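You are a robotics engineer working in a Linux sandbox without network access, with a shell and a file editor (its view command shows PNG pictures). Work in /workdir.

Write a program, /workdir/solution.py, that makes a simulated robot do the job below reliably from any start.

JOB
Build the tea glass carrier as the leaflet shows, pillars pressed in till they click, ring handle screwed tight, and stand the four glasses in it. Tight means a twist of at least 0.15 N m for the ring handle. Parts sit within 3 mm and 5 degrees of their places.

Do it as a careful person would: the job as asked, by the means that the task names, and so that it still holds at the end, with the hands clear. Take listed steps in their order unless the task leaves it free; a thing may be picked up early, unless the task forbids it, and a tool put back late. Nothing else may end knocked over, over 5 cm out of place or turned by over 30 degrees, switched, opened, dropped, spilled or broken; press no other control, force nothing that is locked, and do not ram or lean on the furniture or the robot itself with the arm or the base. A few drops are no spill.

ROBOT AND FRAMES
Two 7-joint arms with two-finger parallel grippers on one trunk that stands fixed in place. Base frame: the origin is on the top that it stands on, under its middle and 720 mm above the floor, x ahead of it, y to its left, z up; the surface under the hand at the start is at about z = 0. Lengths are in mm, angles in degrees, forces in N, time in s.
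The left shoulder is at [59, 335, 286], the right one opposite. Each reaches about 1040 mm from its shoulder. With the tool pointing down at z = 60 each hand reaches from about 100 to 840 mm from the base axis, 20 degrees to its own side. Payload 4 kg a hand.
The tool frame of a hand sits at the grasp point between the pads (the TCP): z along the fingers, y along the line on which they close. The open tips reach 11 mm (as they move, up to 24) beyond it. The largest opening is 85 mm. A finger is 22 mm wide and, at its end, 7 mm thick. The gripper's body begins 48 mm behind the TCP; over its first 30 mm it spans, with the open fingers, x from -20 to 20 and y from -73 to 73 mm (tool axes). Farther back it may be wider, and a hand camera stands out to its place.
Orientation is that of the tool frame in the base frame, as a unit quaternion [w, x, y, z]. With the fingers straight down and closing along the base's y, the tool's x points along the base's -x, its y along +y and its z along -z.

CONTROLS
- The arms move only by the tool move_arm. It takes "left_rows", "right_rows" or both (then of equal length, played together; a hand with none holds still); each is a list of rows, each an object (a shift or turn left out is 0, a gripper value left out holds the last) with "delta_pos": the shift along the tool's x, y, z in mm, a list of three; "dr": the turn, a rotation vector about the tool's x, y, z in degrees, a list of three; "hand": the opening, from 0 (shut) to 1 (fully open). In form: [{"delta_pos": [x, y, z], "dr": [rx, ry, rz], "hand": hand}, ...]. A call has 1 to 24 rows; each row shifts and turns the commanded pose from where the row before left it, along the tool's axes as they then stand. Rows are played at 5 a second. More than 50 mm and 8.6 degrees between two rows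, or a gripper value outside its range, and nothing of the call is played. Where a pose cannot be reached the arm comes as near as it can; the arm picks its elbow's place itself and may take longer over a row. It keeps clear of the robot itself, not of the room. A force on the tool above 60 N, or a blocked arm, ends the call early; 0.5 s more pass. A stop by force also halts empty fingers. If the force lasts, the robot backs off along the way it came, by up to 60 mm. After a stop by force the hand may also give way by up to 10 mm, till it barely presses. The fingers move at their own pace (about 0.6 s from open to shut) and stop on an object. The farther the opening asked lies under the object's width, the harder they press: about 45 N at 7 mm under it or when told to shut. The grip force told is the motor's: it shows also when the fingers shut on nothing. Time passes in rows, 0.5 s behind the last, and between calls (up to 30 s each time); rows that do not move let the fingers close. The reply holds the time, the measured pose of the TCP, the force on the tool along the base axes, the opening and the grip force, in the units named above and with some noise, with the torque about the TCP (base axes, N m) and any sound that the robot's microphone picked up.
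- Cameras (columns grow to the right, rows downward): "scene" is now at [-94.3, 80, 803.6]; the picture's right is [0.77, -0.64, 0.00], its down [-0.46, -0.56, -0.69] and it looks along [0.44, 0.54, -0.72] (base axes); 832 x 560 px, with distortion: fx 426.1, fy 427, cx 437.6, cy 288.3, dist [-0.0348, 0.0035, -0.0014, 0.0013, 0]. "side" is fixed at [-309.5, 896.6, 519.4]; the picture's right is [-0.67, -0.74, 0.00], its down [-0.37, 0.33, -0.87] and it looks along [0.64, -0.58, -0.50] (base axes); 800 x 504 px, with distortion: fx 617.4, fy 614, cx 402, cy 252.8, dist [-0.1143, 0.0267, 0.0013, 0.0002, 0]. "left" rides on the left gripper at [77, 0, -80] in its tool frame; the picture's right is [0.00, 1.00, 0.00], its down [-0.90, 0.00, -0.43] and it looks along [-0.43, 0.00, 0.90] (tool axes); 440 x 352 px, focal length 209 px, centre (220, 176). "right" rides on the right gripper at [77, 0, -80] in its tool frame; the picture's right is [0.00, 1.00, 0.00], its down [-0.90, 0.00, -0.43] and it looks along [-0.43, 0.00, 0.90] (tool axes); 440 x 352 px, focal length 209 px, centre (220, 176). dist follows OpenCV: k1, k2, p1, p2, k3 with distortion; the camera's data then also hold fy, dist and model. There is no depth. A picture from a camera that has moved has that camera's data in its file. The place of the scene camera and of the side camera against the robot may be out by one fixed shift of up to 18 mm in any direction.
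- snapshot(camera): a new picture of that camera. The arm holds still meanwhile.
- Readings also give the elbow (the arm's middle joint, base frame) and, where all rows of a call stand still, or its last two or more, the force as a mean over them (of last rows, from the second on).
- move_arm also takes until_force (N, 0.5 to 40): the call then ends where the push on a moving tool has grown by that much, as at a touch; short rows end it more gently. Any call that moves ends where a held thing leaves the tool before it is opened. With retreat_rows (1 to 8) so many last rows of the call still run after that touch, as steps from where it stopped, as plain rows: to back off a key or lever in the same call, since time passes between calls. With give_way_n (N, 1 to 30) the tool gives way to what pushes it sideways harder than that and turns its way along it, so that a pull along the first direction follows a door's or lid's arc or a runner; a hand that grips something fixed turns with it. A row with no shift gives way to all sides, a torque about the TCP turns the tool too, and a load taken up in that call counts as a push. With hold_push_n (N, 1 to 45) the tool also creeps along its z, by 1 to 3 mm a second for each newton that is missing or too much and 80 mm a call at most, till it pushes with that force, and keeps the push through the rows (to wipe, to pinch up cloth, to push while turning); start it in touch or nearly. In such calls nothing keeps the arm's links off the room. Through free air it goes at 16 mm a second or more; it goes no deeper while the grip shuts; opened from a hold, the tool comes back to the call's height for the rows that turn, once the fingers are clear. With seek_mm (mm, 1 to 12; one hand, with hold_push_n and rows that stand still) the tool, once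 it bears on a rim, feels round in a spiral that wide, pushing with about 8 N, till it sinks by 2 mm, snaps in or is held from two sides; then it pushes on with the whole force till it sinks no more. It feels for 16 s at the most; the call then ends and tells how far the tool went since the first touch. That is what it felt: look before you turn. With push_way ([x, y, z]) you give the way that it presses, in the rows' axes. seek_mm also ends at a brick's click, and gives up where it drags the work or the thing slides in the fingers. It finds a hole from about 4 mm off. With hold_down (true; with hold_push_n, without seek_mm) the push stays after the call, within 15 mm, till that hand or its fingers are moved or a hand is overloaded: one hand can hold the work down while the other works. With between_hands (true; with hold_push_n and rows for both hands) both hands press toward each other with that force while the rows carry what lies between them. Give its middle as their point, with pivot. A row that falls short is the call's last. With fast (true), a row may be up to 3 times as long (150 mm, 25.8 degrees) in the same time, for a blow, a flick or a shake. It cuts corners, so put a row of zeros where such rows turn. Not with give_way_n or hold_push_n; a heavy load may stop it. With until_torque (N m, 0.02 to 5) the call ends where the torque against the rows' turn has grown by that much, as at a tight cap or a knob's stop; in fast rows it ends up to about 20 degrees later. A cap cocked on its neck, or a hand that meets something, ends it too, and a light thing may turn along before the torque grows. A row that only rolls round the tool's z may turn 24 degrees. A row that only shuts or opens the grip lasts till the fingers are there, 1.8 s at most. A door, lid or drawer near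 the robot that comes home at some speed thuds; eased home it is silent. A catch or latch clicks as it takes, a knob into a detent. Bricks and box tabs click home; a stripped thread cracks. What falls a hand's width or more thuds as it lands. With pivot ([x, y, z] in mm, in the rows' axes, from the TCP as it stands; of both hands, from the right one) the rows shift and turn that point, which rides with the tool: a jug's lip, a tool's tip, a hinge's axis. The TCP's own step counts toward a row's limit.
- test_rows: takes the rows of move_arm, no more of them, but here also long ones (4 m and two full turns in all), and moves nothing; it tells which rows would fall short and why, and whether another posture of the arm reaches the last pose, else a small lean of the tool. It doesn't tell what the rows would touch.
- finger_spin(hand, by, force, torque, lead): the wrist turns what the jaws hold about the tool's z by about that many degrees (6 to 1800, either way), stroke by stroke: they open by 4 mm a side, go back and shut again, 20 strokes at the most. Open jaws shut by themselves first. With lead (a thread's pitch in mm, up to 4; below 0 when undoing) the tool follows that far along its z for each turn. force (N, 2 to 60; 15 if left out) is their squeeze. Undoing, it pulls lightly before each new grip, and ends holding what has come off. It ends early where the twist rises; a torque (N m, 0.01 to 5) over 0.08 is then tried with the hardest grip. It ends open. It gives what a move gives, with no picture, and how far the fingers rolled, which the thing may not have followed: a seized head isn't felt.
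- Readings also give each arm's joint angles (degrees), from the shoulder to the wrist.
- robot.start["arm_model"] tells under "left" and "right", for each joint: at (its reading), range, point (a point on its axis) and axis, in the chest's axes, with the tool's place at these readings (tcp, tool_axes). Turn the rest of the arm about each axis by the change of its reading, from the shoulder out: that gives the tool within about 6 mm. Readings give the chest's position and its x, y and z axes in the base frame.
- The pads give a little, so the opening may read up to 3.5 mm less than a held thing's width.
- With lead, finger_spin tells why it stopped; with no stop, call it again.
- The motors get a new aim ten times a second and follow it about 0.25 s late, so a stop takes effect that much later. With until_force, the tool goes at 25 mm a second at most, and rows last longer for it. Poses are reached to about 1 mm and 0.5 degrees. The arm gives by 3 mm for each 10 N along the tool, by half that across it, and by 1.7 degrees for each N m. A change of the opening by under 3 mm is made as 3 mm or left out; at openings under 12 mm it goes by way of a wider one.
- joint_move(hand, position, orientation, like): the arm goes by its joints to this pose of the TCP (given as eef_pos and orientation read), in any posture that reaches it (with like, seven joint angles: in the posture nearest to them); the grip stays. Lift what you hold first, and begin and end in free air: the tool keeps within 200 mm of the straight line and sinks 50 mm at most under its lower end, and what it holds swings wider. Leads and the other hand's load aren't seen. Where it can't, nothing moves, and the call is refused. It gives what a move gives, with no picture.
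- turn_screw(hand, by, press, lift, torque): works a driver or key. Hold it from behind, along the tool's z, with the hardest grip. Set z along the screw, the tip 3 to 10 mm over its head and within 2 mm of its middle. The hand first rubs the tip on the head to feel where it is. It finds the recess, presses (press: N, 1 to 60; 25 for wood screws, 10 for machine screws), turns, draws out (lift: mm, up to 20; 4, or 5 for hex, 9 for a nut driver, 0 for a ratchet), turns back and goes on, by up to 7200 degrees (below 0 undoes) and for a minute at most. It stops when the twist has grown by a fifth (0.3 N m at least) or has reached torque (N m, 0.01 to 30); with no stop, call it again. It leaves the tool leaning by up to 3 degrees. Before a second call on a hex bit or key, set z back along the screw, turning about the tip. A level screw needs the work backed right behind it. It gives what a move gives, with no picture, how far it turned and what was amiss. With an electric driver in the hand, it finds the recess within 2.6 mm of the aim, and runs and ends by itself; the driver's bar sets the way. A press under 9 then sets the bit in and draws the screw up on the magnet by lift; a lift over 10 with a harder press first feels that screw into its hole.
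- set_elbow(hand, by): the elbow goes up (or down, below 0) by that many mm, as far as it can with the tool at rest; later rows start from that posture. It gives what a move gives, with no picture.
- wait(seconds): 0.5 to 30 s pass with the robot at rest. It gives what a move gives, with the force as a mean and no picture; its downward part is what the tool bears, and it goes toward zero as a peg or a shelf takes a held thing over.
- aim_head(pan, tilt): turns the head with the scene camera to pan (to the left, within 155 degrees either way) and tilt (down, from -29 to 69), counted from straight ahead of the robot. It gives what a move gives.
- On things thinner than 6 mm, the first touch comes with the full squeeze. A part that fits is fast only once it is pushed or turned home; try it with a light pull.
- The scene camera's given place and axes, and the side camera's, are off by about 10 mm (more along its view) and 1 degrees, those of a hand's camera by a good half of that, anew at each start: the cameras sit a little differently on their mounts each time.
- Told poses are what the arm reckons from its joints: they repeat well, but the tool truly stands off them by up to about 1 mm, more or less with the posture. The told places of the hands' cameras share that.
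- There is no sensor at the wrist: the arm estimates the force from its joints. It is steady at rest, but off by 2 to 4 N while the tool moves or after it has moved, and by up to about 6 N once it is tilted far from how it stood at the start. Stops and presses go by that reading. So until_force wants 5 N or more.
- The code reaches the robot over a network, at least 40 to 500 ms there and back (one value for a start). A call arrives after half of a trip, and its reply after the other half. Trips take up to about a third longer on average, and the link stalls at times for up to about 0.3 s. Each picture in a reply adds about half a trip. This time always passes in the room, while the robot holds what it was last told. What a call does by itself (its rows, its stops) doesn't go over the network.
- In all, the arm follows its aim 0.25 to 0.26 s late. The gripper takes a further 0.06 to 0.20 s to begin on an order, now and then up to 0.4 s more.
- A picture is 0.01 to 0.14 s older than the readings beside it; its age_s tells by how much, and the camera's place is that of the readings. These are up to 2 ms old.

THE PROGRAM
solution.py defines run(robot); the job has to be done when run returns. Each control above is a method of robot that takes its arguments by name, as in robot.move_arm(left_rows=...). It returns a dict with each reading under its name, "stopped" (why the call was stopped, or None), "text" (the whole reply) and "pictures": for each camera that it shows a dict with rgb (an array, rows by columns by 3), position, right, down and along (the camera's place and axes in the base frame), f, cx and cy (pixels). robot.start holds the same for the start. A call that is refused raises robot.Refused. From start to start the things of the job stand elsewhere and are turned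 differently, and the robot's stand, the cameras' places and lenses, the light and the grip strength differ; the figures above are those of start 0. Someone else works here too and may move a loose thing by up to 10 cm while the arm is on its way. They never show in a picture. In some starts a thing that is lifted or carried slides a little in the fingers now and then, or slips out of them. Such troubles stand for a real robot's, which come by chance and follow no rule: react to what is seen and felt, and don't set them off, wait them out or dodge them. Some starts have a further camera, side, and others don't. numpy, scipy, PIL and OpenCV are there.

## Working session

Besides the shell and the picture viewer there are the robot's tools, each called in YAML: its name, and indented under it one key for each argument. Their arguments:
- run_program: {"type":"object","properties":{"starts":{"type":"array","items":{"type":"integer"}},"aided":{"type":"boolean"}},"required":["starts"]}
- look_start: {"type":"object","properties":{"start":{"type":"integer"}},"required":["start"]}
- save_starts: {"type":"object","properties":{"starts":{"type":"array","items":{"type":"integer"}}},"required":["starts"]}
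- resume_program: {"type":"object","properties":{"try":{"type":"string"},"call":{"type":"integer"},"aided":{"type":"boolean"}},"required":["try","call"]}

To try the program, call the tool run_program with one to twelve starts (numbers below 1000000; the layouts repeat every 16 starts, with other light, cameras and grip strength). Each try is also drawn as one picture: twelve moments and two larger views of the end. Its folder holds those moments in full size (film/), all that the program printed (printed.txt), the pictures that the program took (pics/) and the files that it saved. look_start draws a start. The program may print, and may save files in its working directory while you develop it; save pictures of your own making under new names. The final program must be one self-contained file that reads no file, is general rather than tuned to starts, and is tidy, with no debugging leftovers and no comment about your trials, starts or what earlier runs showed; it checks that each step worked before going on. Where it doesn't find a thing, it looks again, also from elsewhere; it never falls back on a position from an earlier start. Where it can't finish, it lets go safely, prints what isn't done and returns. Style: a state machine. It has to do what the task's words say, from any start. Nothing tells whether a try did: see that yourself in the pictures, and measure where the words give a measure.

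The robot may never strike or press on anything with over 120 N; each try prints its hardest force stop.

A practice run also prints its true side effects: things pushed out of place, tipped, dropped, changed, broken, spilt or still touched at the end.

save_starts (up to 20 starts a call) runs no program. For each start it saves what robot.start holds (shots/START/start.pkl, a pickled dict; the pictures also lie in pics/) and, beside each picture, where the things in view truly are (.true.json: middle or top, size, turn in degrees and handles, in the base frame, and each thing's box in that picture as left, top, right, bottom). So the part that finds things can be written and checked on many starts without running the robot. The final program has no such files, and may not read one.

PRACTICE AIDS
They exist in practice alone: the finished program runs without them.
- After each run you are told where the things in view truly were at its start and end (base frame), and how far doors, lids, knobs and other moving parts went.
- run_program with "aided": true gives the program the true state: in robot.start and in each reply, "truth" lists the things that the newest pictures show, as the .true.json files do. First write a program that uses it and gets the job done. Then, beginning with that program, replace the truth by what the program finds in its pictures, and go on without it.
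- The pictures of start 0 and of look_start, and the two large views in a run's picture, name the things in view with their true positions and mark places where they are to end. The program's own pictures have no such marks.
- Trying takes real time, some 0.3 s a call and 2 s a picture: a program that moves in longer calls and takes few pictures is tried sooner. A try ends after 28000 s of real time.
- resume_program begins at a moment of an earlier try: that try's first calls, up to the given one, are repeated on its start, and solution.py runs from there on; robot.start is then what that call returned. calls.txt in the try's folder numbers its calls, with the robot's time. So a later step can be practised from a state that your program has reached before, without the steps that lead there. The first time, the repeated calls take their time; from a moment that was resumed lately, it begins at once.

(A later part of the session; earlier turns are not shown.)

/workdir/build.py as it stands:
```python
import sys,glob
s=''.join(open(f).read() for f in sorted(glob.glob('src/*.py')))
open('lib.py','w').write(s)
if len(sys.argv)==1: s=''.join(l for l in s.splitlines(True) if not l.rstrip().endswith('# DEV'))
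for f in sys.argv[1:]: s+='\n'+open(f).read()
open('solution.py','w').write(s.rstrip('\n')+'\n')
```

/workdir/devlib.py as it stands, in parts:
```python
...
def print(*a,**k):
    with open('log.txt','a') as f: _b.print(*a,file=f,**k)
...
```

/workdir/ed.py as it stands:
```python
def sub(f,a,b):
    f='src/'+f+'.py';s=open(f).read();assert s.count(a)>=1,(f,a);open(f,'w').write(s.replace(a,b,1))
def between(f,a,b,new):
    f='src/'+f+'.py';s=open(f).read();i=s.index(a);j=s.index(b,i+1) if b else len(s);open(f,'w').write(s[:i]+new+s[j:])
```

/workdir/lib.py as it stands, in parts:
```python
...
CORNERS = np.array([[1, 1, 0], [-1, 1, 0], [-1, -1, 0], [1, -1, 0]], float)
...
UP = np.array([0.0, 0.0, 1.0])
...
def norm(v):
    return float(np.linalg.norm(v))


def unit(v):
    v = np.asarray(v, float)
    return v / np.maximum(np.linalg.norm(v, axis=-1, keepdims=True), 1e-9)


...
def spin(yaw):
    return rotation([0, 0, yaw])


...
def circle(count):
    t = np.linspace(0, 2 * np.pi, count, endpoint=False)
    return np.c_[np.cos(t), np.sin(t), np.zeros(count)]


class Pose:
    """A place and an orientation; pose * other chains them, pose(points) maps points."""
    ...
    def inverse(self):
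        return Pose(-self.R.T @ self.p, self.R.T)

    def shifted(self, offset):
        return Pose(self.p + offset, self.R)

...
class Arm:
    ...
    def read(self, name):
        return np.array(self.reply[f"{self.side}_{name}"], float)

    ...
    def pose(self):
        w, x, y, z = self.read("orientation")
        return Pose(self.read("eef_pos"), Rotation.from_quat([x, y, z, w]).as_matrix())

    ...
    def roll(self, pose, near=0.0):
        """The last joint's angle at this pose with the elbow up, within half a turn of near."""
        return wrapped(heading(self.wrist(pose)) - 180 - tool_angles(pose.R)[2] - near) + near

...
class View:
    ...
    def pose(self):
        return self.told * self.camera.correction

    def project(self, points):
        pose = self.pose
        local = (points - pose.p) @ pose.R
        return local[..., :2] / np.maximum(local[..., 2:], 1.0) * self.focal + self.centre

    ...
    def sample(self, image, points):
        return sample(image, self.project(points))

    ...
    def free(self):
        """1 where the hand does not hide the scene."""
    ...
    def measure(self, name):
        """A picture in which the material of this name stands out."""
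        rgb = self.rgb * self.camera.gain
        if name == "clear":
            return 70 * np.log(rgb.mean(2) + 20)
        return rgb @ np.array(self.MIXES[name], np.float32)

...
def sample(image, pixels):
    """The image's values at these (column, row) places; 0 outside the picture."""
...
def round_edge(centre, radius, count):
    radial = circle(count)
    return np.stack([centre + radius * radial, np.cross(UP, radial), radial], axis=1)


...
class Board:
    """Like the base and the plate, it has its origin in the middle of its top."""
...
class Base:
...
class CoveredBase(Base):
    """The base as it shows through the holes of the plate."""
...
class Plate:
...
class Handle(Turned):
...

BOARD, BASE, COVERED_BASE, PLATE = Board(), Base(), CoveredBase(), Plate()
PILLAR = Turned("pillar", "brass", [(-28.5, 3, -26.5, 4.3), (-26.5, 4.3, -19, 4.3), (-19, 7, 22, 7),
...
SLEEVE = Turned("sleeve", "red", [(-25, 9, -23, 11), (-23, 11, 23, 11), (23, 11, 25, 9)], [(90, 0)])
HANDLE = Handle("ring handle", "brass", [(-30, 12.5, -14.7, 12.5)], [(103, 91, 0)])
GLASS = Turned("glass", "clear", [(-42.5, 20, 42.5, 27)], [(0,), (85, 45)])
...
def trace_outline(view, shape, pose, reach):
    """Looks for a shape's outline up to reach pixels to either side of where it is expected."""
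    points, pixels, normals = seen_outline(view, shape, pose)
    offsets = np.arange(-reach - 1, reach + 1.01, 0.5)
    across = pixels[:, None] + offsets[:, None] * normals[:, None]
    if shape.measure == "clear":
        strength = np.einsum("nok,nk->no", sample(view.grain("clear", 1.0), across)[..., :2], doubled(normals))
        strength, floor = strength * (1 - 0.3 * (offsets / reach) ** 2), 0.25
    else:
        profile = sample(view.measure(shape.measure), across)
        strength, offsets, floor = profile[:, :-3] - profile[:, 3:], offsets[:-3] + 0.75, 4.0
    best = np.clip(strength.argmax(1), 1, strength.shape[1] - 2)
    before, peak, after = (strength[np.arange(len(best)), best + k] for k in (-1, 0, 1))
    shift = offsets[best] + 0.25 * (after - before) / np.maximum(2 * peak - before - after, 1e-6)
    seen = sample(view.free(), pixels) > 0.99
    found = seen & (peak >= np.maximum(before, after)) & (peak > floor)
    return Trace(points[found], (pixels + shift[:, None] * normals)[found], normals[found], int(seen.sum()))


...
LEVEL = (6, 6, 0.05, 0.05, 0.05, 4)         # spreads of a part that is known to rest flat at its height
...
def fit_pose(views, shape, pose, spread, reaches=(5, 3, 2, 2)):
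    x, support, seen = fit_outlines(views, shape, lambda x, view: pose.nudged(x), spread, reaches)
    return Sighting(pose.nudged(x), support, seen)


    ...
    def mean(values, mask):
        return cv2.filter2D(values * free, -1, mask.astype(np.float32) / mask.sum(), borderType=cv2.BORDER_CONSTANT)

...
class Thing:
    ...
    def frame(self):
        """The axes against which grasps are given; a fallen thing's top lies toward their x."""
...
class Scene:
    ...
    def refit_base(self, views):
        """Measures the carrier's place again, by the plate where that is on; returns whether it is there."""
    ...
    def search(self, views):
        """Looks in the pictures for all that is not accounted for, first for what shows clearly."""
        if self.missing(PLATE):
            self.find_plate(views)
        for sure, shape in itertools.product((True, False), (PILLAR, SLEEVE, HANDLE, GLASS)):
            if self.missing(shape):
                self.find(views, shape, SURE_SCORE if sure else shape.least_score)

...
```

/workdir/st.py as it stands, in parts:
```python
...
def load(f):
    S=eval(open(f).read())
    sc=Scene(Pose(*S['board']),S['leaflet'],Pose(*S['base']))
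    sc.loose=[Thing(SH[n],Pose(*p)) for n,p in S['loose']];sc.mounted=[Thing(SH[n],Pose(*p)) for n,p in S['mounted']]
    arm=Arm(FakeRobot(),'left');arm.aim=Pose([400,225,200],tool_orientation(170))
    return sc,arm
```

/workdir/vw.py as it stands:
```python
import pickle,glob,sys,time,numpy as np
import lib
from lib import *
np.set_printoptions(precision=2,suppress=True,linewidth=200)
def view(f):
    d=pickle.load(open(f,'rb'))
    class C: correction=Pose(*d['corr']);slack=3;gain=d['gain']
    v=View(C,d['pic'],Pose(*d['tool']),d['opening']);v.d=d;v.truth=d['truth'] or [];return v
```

View /workdir/v/a.png

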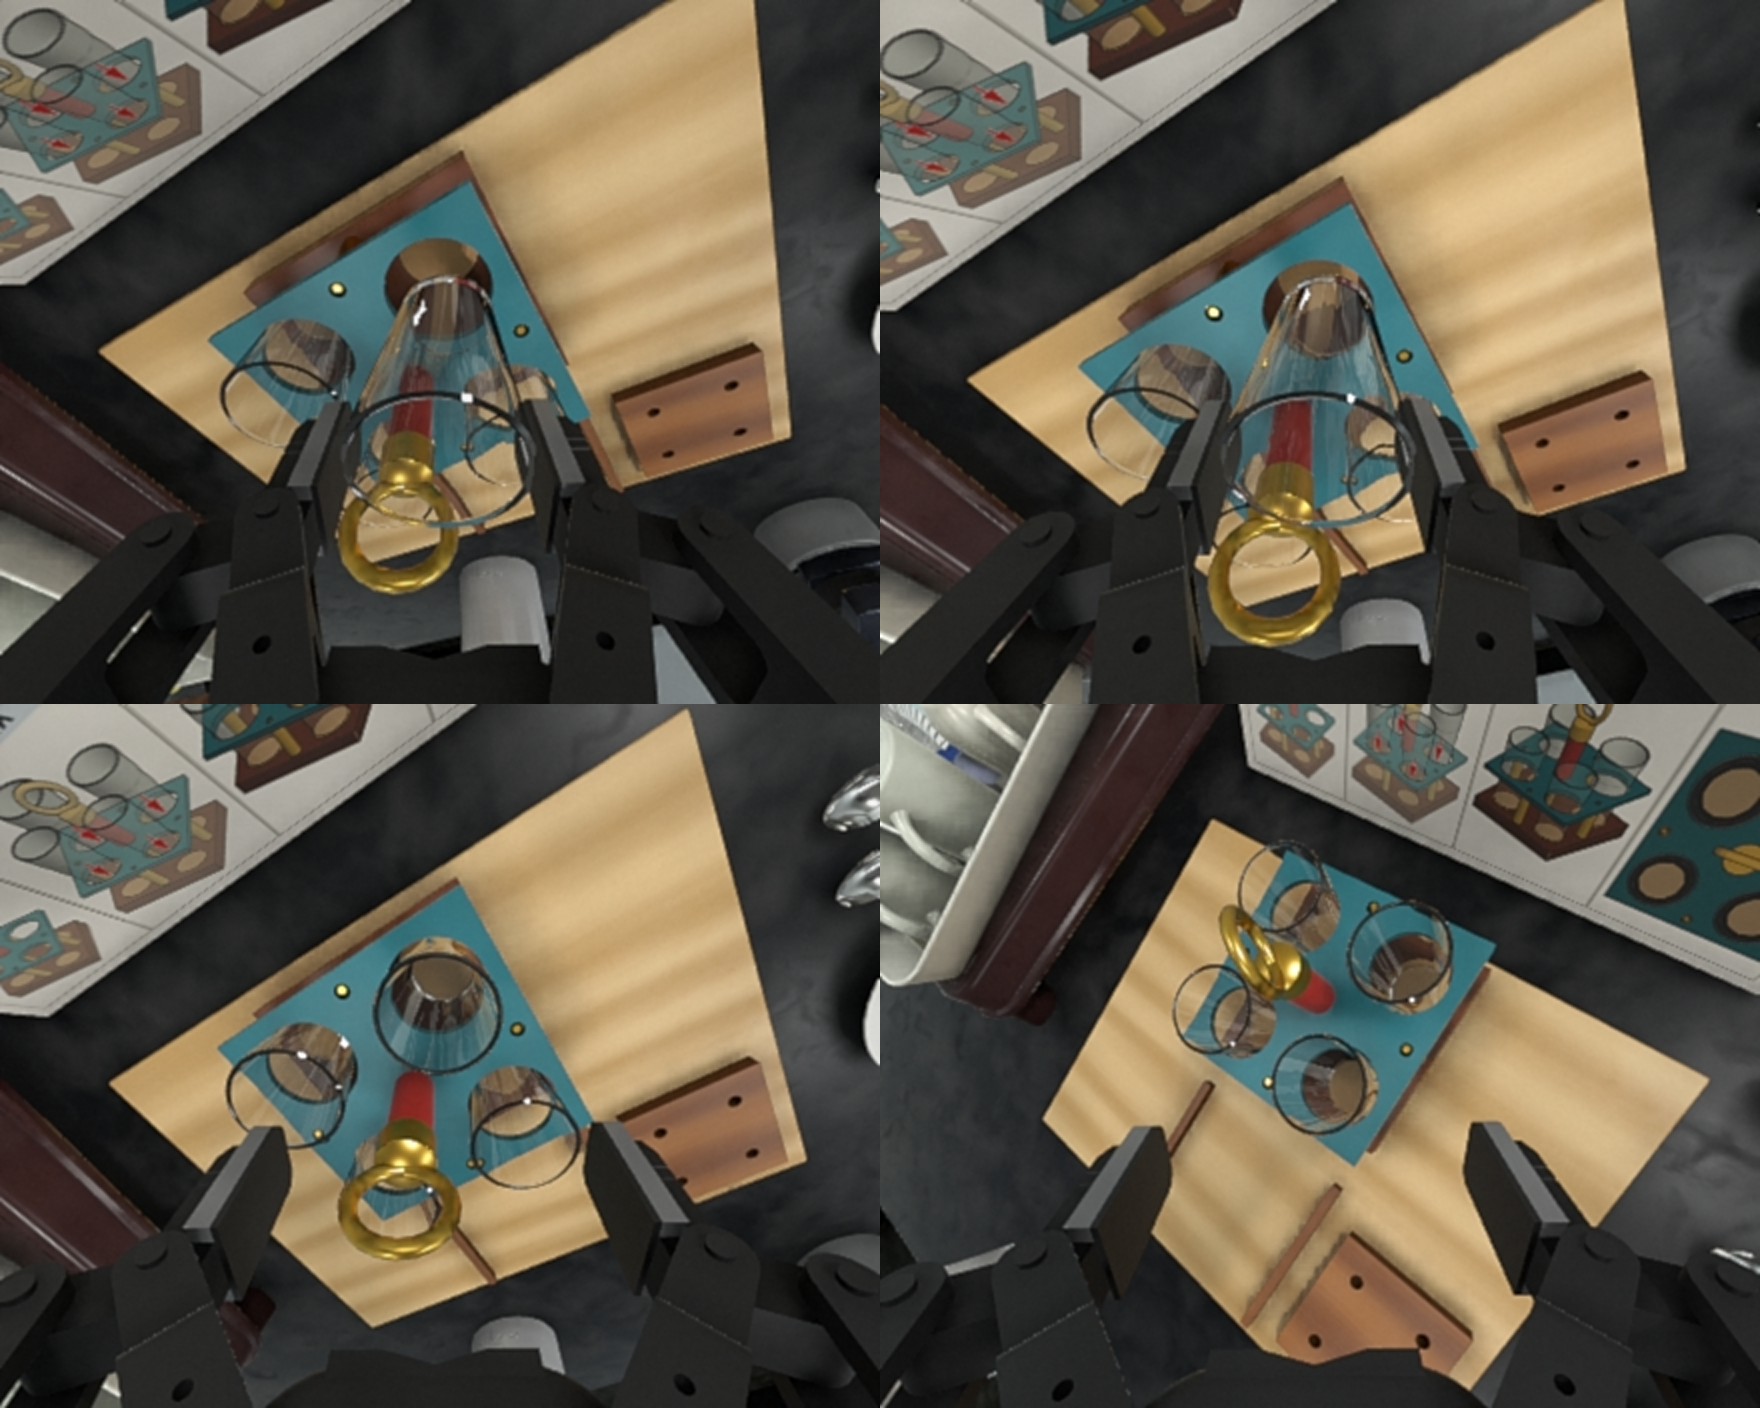

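```bash
cd /workdir; cat > o37.py <<'E'
from vw import *
import lib,re
from o34 import frame
lib.print=lambda *a,**k:None
def darkness(view,pose,reach,R=GLASS.radius):
    pixels = view.project(pose(R * circle(48) + GLASS.half * UP))
    normals = unit(np.roll(pixels, 1, 0) - np.roll(pixels, -1, 0))[:, ::-1] * [1, -1]
    return pixels,normals
def rimfit(views,pose,R=26.3,w=4,zs=0.05):
    x=np.zeros(3);spread=np.array([3,3,zs])
    ring=R*circle(48)+GLASS.half*UP
    for reach in (4,3,2,2):
        A=[];b=[]
        for v in views:
            P=pose.shifted(x)(ring);px=v.project(P)
            n=unit(np.roll(px,1,0)-np.roll(px,-1,0))[:,::-1]*[1,-1]
            off=np.arange(-reach-w/2-.5,reach+w/2+.51,.5)
            prof=sample(v.measure('clear'),px[:,None]+off[:,None]*n[:,None])
            depth=np.minimum(prof[:,:-2*w],prof[:,2*w:])-prof[:,w:-w];o=off[w:-w]
            k=np.clip(depth.argmax(1),1,len(o)-2);i=np.arange(len(k))
            ok=(sample(v.free(),px)>.99)&(depth[i,k]>6)&(depth[i,k]>=depth.max(1))
            l,c,r=(prof[i,k+w+d] for d in (-1,0,1))
            s=o[k]+np.clip(.25*(l-r)/np.maximum(l+r-2*c,1e-6),-.5,.5)
            J=np.array([((v.project(P+.01*e)-px)*n).sum(1)/.01 for e in np.eye(3)]).T
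            A.append(J[ok]*spread);b.append(s[ok])
        A=np.vstack(A);b=np.concatenate(b);c=np.zeros(3)
        for _ in range(6):
            W=1/(1+((b-A@c)/max(.4,reach/5))**2)
            c=np.linalg.solve(A.T*W@A+np.eye(3),A.T*W@b-x/spread)
        x=x+c*spread
    return x,(abs(b-A@c)<.7).sum()
def go(r):
    F=sorted(glob.glob(r+'/view*.pkl'));T=view(F[-1]).truth;C=frame(T)
    if not C: return []
    G=[np.array(t['centre'],float) for t in T if t['name']=='tea glass' and abs(t['centre'][2]-72)<3]
    m=re.search(r'plate play \[(.*?)\] (\S+)',open(r+'/log.txt',errors='ignore').read())
    pl=Pose([float(x) for x in m.group(1).split()],spin(float(m.group(2)))) if m else Pose(48*UP)
    sc=Scene(None,None,C);sc.mounted=[Thing(PLATE,pl),Thing(SLEEVE,Pose(73*UP)),Thing(HANDLE,Pose(128*UP))]+[Thing(GLASS,Pose(40*c+42.5*UP)) for c in CORNERS]
    V=[view(f) for f in F[-4:]];E=[]
    for g in G:
        k=np.argmin(np.linalg.norm(C(40*CORNERS+42.5*UP)-g,axis=1));seat=Pose(40*CORNERS[k]+42.5*UP);row=[(C.inverse()(g)-seat.p)[:2]]
        for v,zs in ((V,.05),(V,3),(V[:2],.05),(V[2:],.05),(V[:1],.05)):
            sc.refit_base(v)
            x,n=rimfit(v,sc.base*seat,zs=zs)
            row.append((x@sc.base.R)[:2])
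            if zs==3: z=x[2];n0=n
        E.append(np.r_[np.array(row).ravel(),z,n0])
    return E
if __name__=='__main__':
    from multiprocessing import Pool
    E=np.array(sum(Pool(2).map(go,sorted(r for a in sys.argv[1:] for r in glob.glob('runs/'+a+'*'))),[]))
    for e in E:
        if max(norm(e[:2]),norm(e[2:4]))>1.6: print(e)
    print('mean',E.mean(0));print('sd',E.std(0));print('resid',(E[:,2:12]-np.tile(E[:,:2],5)).std(0),'pair diff',(E[:,6:8]-E[:,8:10]).std(0))
    print(np.sort(np.hypot(E[:,2],E[:,3])))
E
time python3 o37.py 028
```

```text
[  0.53  -1.52   1.02  -0.88   1.01  -0.92   1.02  -0.65   1.27  -1.26   0.15   0.14  -0.08 102.  ]
[  2.01  -1.92   1.61  -2.33   1.3   -2.37   1.3   -1.35   1.56  -2.43   1.16  -1.3   -0.81 122.  ]
[ -0.11   0.1   -1.11   1.37  -1.3    0.41  -0.96   1.3   -0.06   1.1   -0.9    1.53  -1.45 108.  ]
[ 1.91  0.17  1.6  -0.35  1.66 -0.29  2.25  0.23  1.2  -0.34  0.94 -0.24 -0.77 94.  ]
[  1.54  -0.67   1.11  -0.86   1.41  -0.99   0.61  -1.13   1.51  -0.38   0.51  -0.24  -1.27 111.  ]
[ -2.64  -1.74  -1.65  -0.44  -1.64  -0.64  -1.93   0.12  -1.25  -0.61  -1.75   0.1   -0.65 101.  ]
[  0.58  -2.38   0.14  -2.59  -0.37  -2.51   0.04  -3.     0.08  -2.36  -0.04  -3.25  -1.48 107.  ]
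[ -0.4   -1.61  -0.96  -1.73  -0.8   -1.65  -1.24  -2.11  -0.63  -1.52  -1.01  -1.23  -1.12 100.  ]
mean [  0.05  -0.55   0.09  -0.48  -0.05  -0.51  -0.08  -0.38   0.29  -0.44  -0.12  -0.38  -1.2  104.47]
sd [0.89 0.82 0.76 0.91 0.82 0.85 0.83 1.01 0.65 0.86 0.65 0.96 0.36 9.27]
resid [0.48 0.6  0.48 0.54 0.46 0.8  0.49 0.52 0.54 0.86] pair diff [0.55 0.69]
[0.21 0.22 0.4  0.4  0.47 0.51 0.52 0.67 0.82 0.85 0.86 0.9  0.95 0.96 0.96 1.05 1.09 1.12 1.19 1.2  1.22 1.26 1.35 1.4  1.43 1.54 1.64 1.71 1.76 1.97 2.59 2.83]
real	0m1.635s
user	0m2.905s
sys	0m0.155s
```

```bash
cd /workdir; cp -r src src_v6; python3 - <<'E'
from ed import *
sub('src/35_shapes.py','''BOARD, BASE, COVERED_BASE, PLATE = Board(), Base(), CoveredBase(), Plate()''','''class Rim:
    """The rim of a glass, in the glass's frame; it shows as a thin dark line."""
    measure = "clear"

    @staticmethod
    def outline(eye):
        return round_edge(RIM_Z * UP, RIM_R, 48)


RIM_Z, RIM_R = 41.3, 26.3
BOARD, BASE, COVERED_BASE, PLATE, RIM = Board(), Base(), CoveredBase(), Plate(), Rim()''')
sub('src/35_shapes.py','''    if shape.measure == "clear":
        strength = np.einsum''','''    if shape is RIM:
        profile = sample(view.measure("clear"), across)
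        strength, offsets, floor = np.minimum(profile[:, :-8], profile[:, 8:]) - profile[:, 4:-4], offsets[4:-4], 6.0
    elif shape.measure == "clear":
        strength = np.einsum''')
E
python3 build.py devlib.py; cat > o38.py <<'E'
from vw import *
import lib,re
from o34 import frame
lib.print=lambda *a,**k:None
CF=[(41.3,26.3,(6,4,3,3)),(42.5,26.3,(6,4,3,3)),(40.5,26.3,(6,4,3,3)),(41.3,25.8,(6,4,3,3)),(41.3,26.8,(6,4,3,3)),(41.3,26.3,(6,4,3,2)),(41.3,26.3,(5,3,2,2))]
def go(r):
    F=sorted(glob.glob(r+'/view*.pkl'))
    if not F: return []
    T=view(F[-1]).truth;C=frame(T)
    if not C: return []
    G=[np.array(t['centre'],float) for t in T if t['name']=='tea glass' and abs(t['centre'][2]-72)<3]
    if len(G)<4: return []
    m=re.search(r'plate play \[(.*?)\] (\S+)',open(r+'/log.txt',errors='ignore').read())
    pl=Pose([float(x) for x in m.group(1).split()],spin(float(m.group(2)))) if m else Pose(48*UP)
    sc=Scene(None,None,C);sc.mounted=[Thing(PLATE,pl),Thing(SLEEVE,Pose(73*UP)),Thing(HANDLE,Pose(128*UP))]+[Thing(GLASS,Pose(40*c+42.5*UP)) for c in CORNERS]
    V=[view(f) for f in F[-4:]];E=[];sc.refit_base(V)
    for g in G:
        k=np.argmin(np.linalg.norm(C(40*CORNERS+42.5*UP)-g,axis=1));seat=Pose(40*CORNERS[k]+42.5*UP);row=[np.r_[(C.inverse()(g)-seat.p)[:2],bool(m)]]
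        for z,R,re_ in CF:
            lib.RIM_Z,lib.RIM_R=z,R
            s=fit_pose(V,RIM,sc.base*seat,LEVEL,re_)
            row.append(np.r_[(sc.base.inverse()(s.pose.p)-seat.p)[:2],s.support])
        E.append(np.array(row))
    return E
if __name__=='__main__':
    from multiprocessing import Pool
    E=np.array(sum(Pool(2).map(go,sorted(r for a in sys.argv[1:] for r in glob.glob('runs/'+a+'*'))),[]))
    print(len(E))
    for e in E:
        if max(norm(e[0,:2]),norm(e[1,:2]))>2.2: print(e[0],e[1],e[6])
    for g in (0,1):
      X=E[E[:,0,2]==g]
      if len(X):
        for k,c in enumerate(CF): d=X[:,k+1,:2]-X[:,0,:2];print(g,len(X),c,'bias',d.mean(0),'sd',d.std(0),'max',np.linalg.norm(d,axis=1).max().round(2),'support',X[:,k+1,2].mean().round(2),X[:,k+1,2].min().round(2))
E
python3 o38.py 017 018 025 026 028
```

```text
Traceback (most recent call last):
  File "<stdin>", line 2, in <module>
  File "/workdir/ed.py", line 2, in sub
    f='src/'+f+'.py';s=open(f).read();assert s.count(a)>=1,(f,a);open(f,'w').write(s.replace(a,b,1))
                       ~~~~^^^
FileNotFoundError: [Errno 2] No such file or directory: 'src/src/35_shapes.py.py'
multiprocessing.pool.RemoteTraceback: 
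"""
Traceback (most recent call last):
  File "/workdir/o38.py", line 21, in go
    s=fit_pose(V,RIM,sc.base*seat,LEVEL,re_)
                 ^^^
NameError: name 'RIM' is not defined
"""

The above exception was the direct cause of the following exception:

Traceback (most recent call last):
  File "/workdir/o38.py", line 27, in <module>
    E=np.array(sum(Pool(2).map(go,sorted(r for a in sys.argv[1:] for r in glob.glob('runs/'+a+'*'))),[]))
                   ~~~~~~~~~~~^^^^^^^^^^^^^^^^^^^^^^^^^^^^^^^^^^^^^^^^^^^^^^^^^^^^^^^^^^^^^^^^^^^^^^
NameError: name 'RIM' is not defined
```

```bash
cd /workdir; python3 - <<'E'
from ed import *
sub('35_shapes','''BOARD, BASE, COVERED_BASE, PLATE = Board(), Base(), CoveredBase(), Plate()''','''class Rim:
    """The rim of a glass, in the glass's frame; it shows as a thin dark line."""
    measure = "clear"

    @staticmethod
    def outline(eye):
        return round_edge(RIM_Z * UP, RIM_R, 48)


RIM_Z, RIM_R = 41.3, 26.3
BOARD, BASE, COVERED_BASE, PLATE, RIM = Board(), Base(), CoveredBase(), Plate(), Rim()''')
sub('35_shapes','''    if shape.measure == "clear":
        strength = np.einsum''','''    if shape is RIM:
        profile = sample(view.measure("clear"), across)
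        strength, offsets, floor = np.minimum(profile[:, :-8], profile[:, 8:]) - profile[:, 4:-4], offsets[4:-4], 6.0
    elif shape.measure == "clear":
        strength = np.einsum''')
E
python3 build.py devlib.py; python3 o38.py 017 018 025 026 028
```

```text
148
[-2.36  0.56  0.  ] [-0.85  0.34  0.58] [-0.77  0.43  0.51]
[2.77 0.11 0.  ] [ 1.5  -0.41  0.71] [ 1.42 -0.49  0.6 ]
[ 1.84 -1.68  0.  ] [ 0.31 -1.03  0.86] [ 0.05 -1.23  0.67]
[ 0.73 -2.12  0.  ] [ 0.41 -1.35  0.67] [ 0.45 -1.21  0.55]
[-0.07 -3.17  0.  ] [-0.52 -1.94  0.69] [-0.51 -2.09  0.55]
[ 1. -2.  0.] [-0.1  -2.06  0.61] [ 0.11 -2.14  0.55]
[ 0.5  -2.53  0.  ] [-1.   -0.94  0.84] [-1.13 -1.14  0.58]
[ 0.12 -2.52  0.  ] [-0.39 -1.19  0.85] [-0.24 -1.21  0.7 ]
[2.39 0.67 0.  ] [1.12 0.   0.63] [ 1.28 -0.08  0.56]
[ 2.28 -0.51  0.  ] [ 0.9  -0.43  0.62] [ 1.09 -0.47  0.56]
[2. 1. 0.] [0.67 0.71 0.57] [0.75 0.74 0.48]
[0.51 2.15 0.  ] [0.37 1.02 0.52] [0.44 1.2  0.43]
[ 2.01 -1.92  1.  ] [ 1.28 -2.26  0.78] [ 1.25 -2.32  0.65]
[-2.64 -1.74  1.  ] [-1.74 -0.57  0.63] [-1.72 -0.63  0.54]
[ 0.58 -2.38  1.  ] [-0.23 -2.49  0.64] [-0.28 -2.5   0.57]
0 116 (41.3, 26.3, (6, 4, 3, 3)) bias [-0.3 -0.1] sd [0.8  0.68] max 2.19 support 0.67 0.51
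0 116 (42.5, 26.3, (6, 4, 3, 3)) bias [-0.2  -0.06] sd [0.81 0.78] max 2.4 support 0.66 0.45
0 116 (40.5, 26.3, (6, 4, 3, 3)) bias [-0.38 -0.12] sd [0.79 0.69] max 2.15 support 0.63 0.44
0 116 (41.3, 25.8, (6, 4, 3, 3)) bias [-0.5  -0.06] sd [0.78 0.67] max 2.18 support 0.82 0.59
0 116 (41.3, 26.8, (6, 4, 3, 3)) bias [ 0.15 -0.24] sd [1.09 0.88] max 2.85 support 0.49 0.36
0 116 (41.3, 26.3, (6, 4, 3, 2)) bias [-0.24 -0.13] sd [0.82 0.7 ] max 2.14 support 0.56 0.4
0 116 (41.3, 26.3, (5, 3, 2, 2)) bias [-0.22 -0.14] sd [0.84 0.72] max 2.09 support 0.55 0.39
1 32 (41.3, 26.3, (6, 4, 3, 3)) bias [-0.1   0.05] sd [0.43 0.48] max 1.48 support 0.66 0.53
1 32 (42.5, 26.3, (6, 4, 3, 3)) bias [0.   0.12] sd [0.41 0.55] max 1.62 support 0.65 0.5
1 32 (40.5, 26.3, (6, 4, 3, 3)) bias [-0.13  0.05] sd [0.44 0.51] max 1.4 support 0.63 0.45
1 32 (41.3, 25.8, (6, 4, 3, 3)) bias [-0.23  0.18] sd [0.39 0.52] max 1.87 support 0.81 0.6
1 32 (41.3, 26.8, (6, 4, 3, 3)) bias [ 0.28 -0.16] sd [0.73 0.64] max 1.79 support 0.49 0.41
1 32 (41.3, 26.3, (6, 4, 3, 2)) bias [-0.09  0.02] sd [0.49 0.51] max 1.44 support 0.56 0.46
1 32 (41.3, 26.3, (5, 3, 2, 2)) bias [-0.1  0. ] sd [0.54 0.53] max 1.44 support 0.55 0.46
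```

```bash
cd /workdir; sed -i 's/^CF=.*/CF=[(z,R,(6,4,3,3)) for z in (41,41.7,42.5) for R in (25.2,25.5,25.8,26.1)]/' o38.py; python3 o38.py 017 018 025 026 028 | grep bias; grep -a "plate play" runs/028*/log.txt; python3 - <<'E'
import pickle,glob,numpy as np
from o34 import frame
for r in sorted(glob.glob('runs/028*')):
    F=sorted(glob.glob(r+'/view*.pkl'));T=pickle.load(open(F[-1],'rb'))['truth'];C=frame(T)
    print(r,C.p,round(C.yaw,2),[(t['name'][:8],t['centre'],t.get('turn')) for t in T if t['name'] in('carrier base','teal hole plate')])
E
```

```text
0 116 (41, 25.2, (6, 4, 3, 3)) bias [-0.64  0.01] sd [0.81 0.69] max 2.33 support 0.74 0.52
0 116 (41, 25.5, (6, 4, 3, 3)) bias [-0.59 -0.02] sd [0.8  0.68] max 2.28 support 0.81 0.57
0 116 (41, 25.8, (6, 4, 3, 3)) bias [-0.52 -0.06] sd [0.79 0.67] max 2.17 support 0.8 0.58
0 116 (41, 26.1, (6, 4, 3, 3)) bias [-0.43 -0.09] sd [0.78 0.67] max 2.17 support 0.73 0.5
0 116 (41.7, 25.2, (6, 4, 3, 3)) bias [-0.61 -0.02] sd [0.81 0.67] max 2.31 support 0.81 0.59
0 116 (41.7, 25.5, (6, 4, 3, 3)) bias [-0.54 -0.04] sd [0.79 0.67] max 2.21 support 0.85 0.67
0 116 (41.7, 25.8, (6, 4, 3, 3)) bias [-0.47 -0.05] sd [0.78 0.67] max 2.2 support 0.83 0.59
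0 116 (41.7, 26.1, (6, 4, 3, 3)) bias [-0.38 -0.07] sd [0.78 0.68] max 2.23 support 0.76 0.55
0 116 (42.5, 25.2, (6, 4, 3, 3)) bias [-0.56 -0.06] sd [0.81 0.66] max 2.32 support 0.83 0.63
0 116 (42.5, 25.5, (6, 4, 3, 3)) bias [-0.5  -0.06] sd [0.8  0.67] max 2.18 support 0.86 0.66
0 116 (42.5, 25.8, (6, 4, 3, 3)) bias [-0.45 -0.05] sd [0.79 0.69] max 2.23 support 0.84 0.59
0 116 (42.5, 26.1, (6, 4, 3, 3)) bias [-0.35 -0.05] sd [0.79 0.72] max 2.32 support 0.76 0.52
1 32 (41, 25.2, (6, 4, 3, 3)) bias [-0.37  0.29] sd [0.48 0.62] max 2.47 support 0.74 0.56
1 32 (41, 25.5, (6, 4, 3, 3)) bias [-0.3   0.25] sd [0.44 0.57] max 2.15 support 0.8 0.57
1 32 (41, 25.8, (6, 4, 3, 3)) bias [-0.24  0.19] sd [0.4  0.52] max 1.88 support 0.79 0.58
1 32 (41, 26.1, (6, 4, 3, 3)) bias [-0.18  0.12] sd [0.38 0.49] max 1.57 support 0.72 0.52
1 32 (41.7, 25.2, (6, 4, 3, 3)) bias [-0.34  0.23] sd [0.44 0.58] max 2.32 support 0.8 0.6
1 32 (41.7, 25.5, (6, 4, 3, 3)) bias [-0.27  0.21] sd [0.4  0.55] max 2.05 support 0.83 0.63
1 32 (41.7, 25.8, (6, 4, 3, 3)) bias [-0.22  0.17] sd [0.38 0.51] max 1.8 support 0.82 0.61
1 32 (41.7, 26.1, (6, 4, 3, 3)) bias [-0.15  0.12] sd [0.37 0.48] max 1.6 support 0.75 0.55
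1 32 (42.5, 25.2, (6, 4, 3, 3)) bias [-0.31  0.17] sd [0.42 0.56] max 2.07 support 0.82 0.65
1 32 (42.5, 25.5, (6, 4, 3, 3)) bias [-0.25  0.17] sd [0.39 0.53] max 1.87 support 0.84 0.68
1 32 (42.5, 25.8, (6, 4, 3, 3)) bias [-0.21  0.17] sd [0.37 0.52] max 1.76 support 0.83 0.67
1 32 (42.5, 26.1, (6, 4, 3, 3)) bias [-0.12  0.15] sd [0.36 0.52] max 1.69 support 0.76 0.6
runs/028_start209/log.txt:plate play [ 0.83 -0.28 48.  ] 0.27080126136150523 1.0 154
runs/028_start210/log.txt:plate play [ 0.82 -0.35 47.99] 0.11229532826384213 1.0 148
runs/028_start219/log.txt:plate play [ 0.67  0.09 47.99] 0.05801604999368665 0.8552631578947368 152
runs/028_start220/log.txt:plate play [ 1.13  0.23 47.99] -0.306736017629136 1.0 163
runs/028_start221/log.txt:plate play [ 0.87 -0.49 48.  ] -0.13516643829953284 0.9935897435897436 156
runs/028_start222/log.txt:plate play [-0.81 -0.11 48.  ] 0.4122985361441093 1.0 157
runs/028_start223/log.txt:plate play [-0.77 -0.54 48.  ] -0.03082427785249753 1.0 139
runs/028_start224/log.txt:plate play [-0.5  -0.48 48.  ] 0.2350296959062319 1.0 146
runs/028_start209 [433.17 220.83  29.  ] 6.29 [('teal hol', [434.0, 221.0, 74.0], None), ('carrier ', [433.0, 221.0, 73.0], None)]
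runs/028_start210 [433. 221.  29.] 2.68 [('teal hol', [434.0, 221.0, 74.0], None), ('carrier ', [433.0, 221.0, 73.0], None)]
runs/028_start219 [383.   171.67  29.  ] 5.6 [('teal hol', [384.0, 172.0, 74.0], None), ('carrier ', [383.0, 172.0, 73.0], None)]
runs/028_start220 [432.17 223.83  29.  ] 1.34 [('teal hol', [433.0, 224.0, 74.0], None), ('carrier ', [432.0, 224.0, 73.0], None)]
runs/028_start221 [382. 170.  29.] 3.58 [('teal hol', [383.0, 169.0, 74.0], None), ('carrier ', [382.0, 170.0, 73.0], None)]
runs/028_start222 [427.83 224.    29.  ] 1.12 [('teal hol', [427.0, 224.0, 74.0], None), ('carrier ', [428.0, 224.0, 73.0], None)]
runs/028_start223 [430. 224.  29.] 0.0 [('teal hol', [429.0, 224.0, 74.0], None), ('carrier ', [430.0, 224.0, 73.0], None)]
runs/028_start224 [428. 425.  29.] 0.9 [('teal hol', [428.0, 424.0, 74.0], None), ('carrier ', [428.0, 425.0, 73.0], None)]
```

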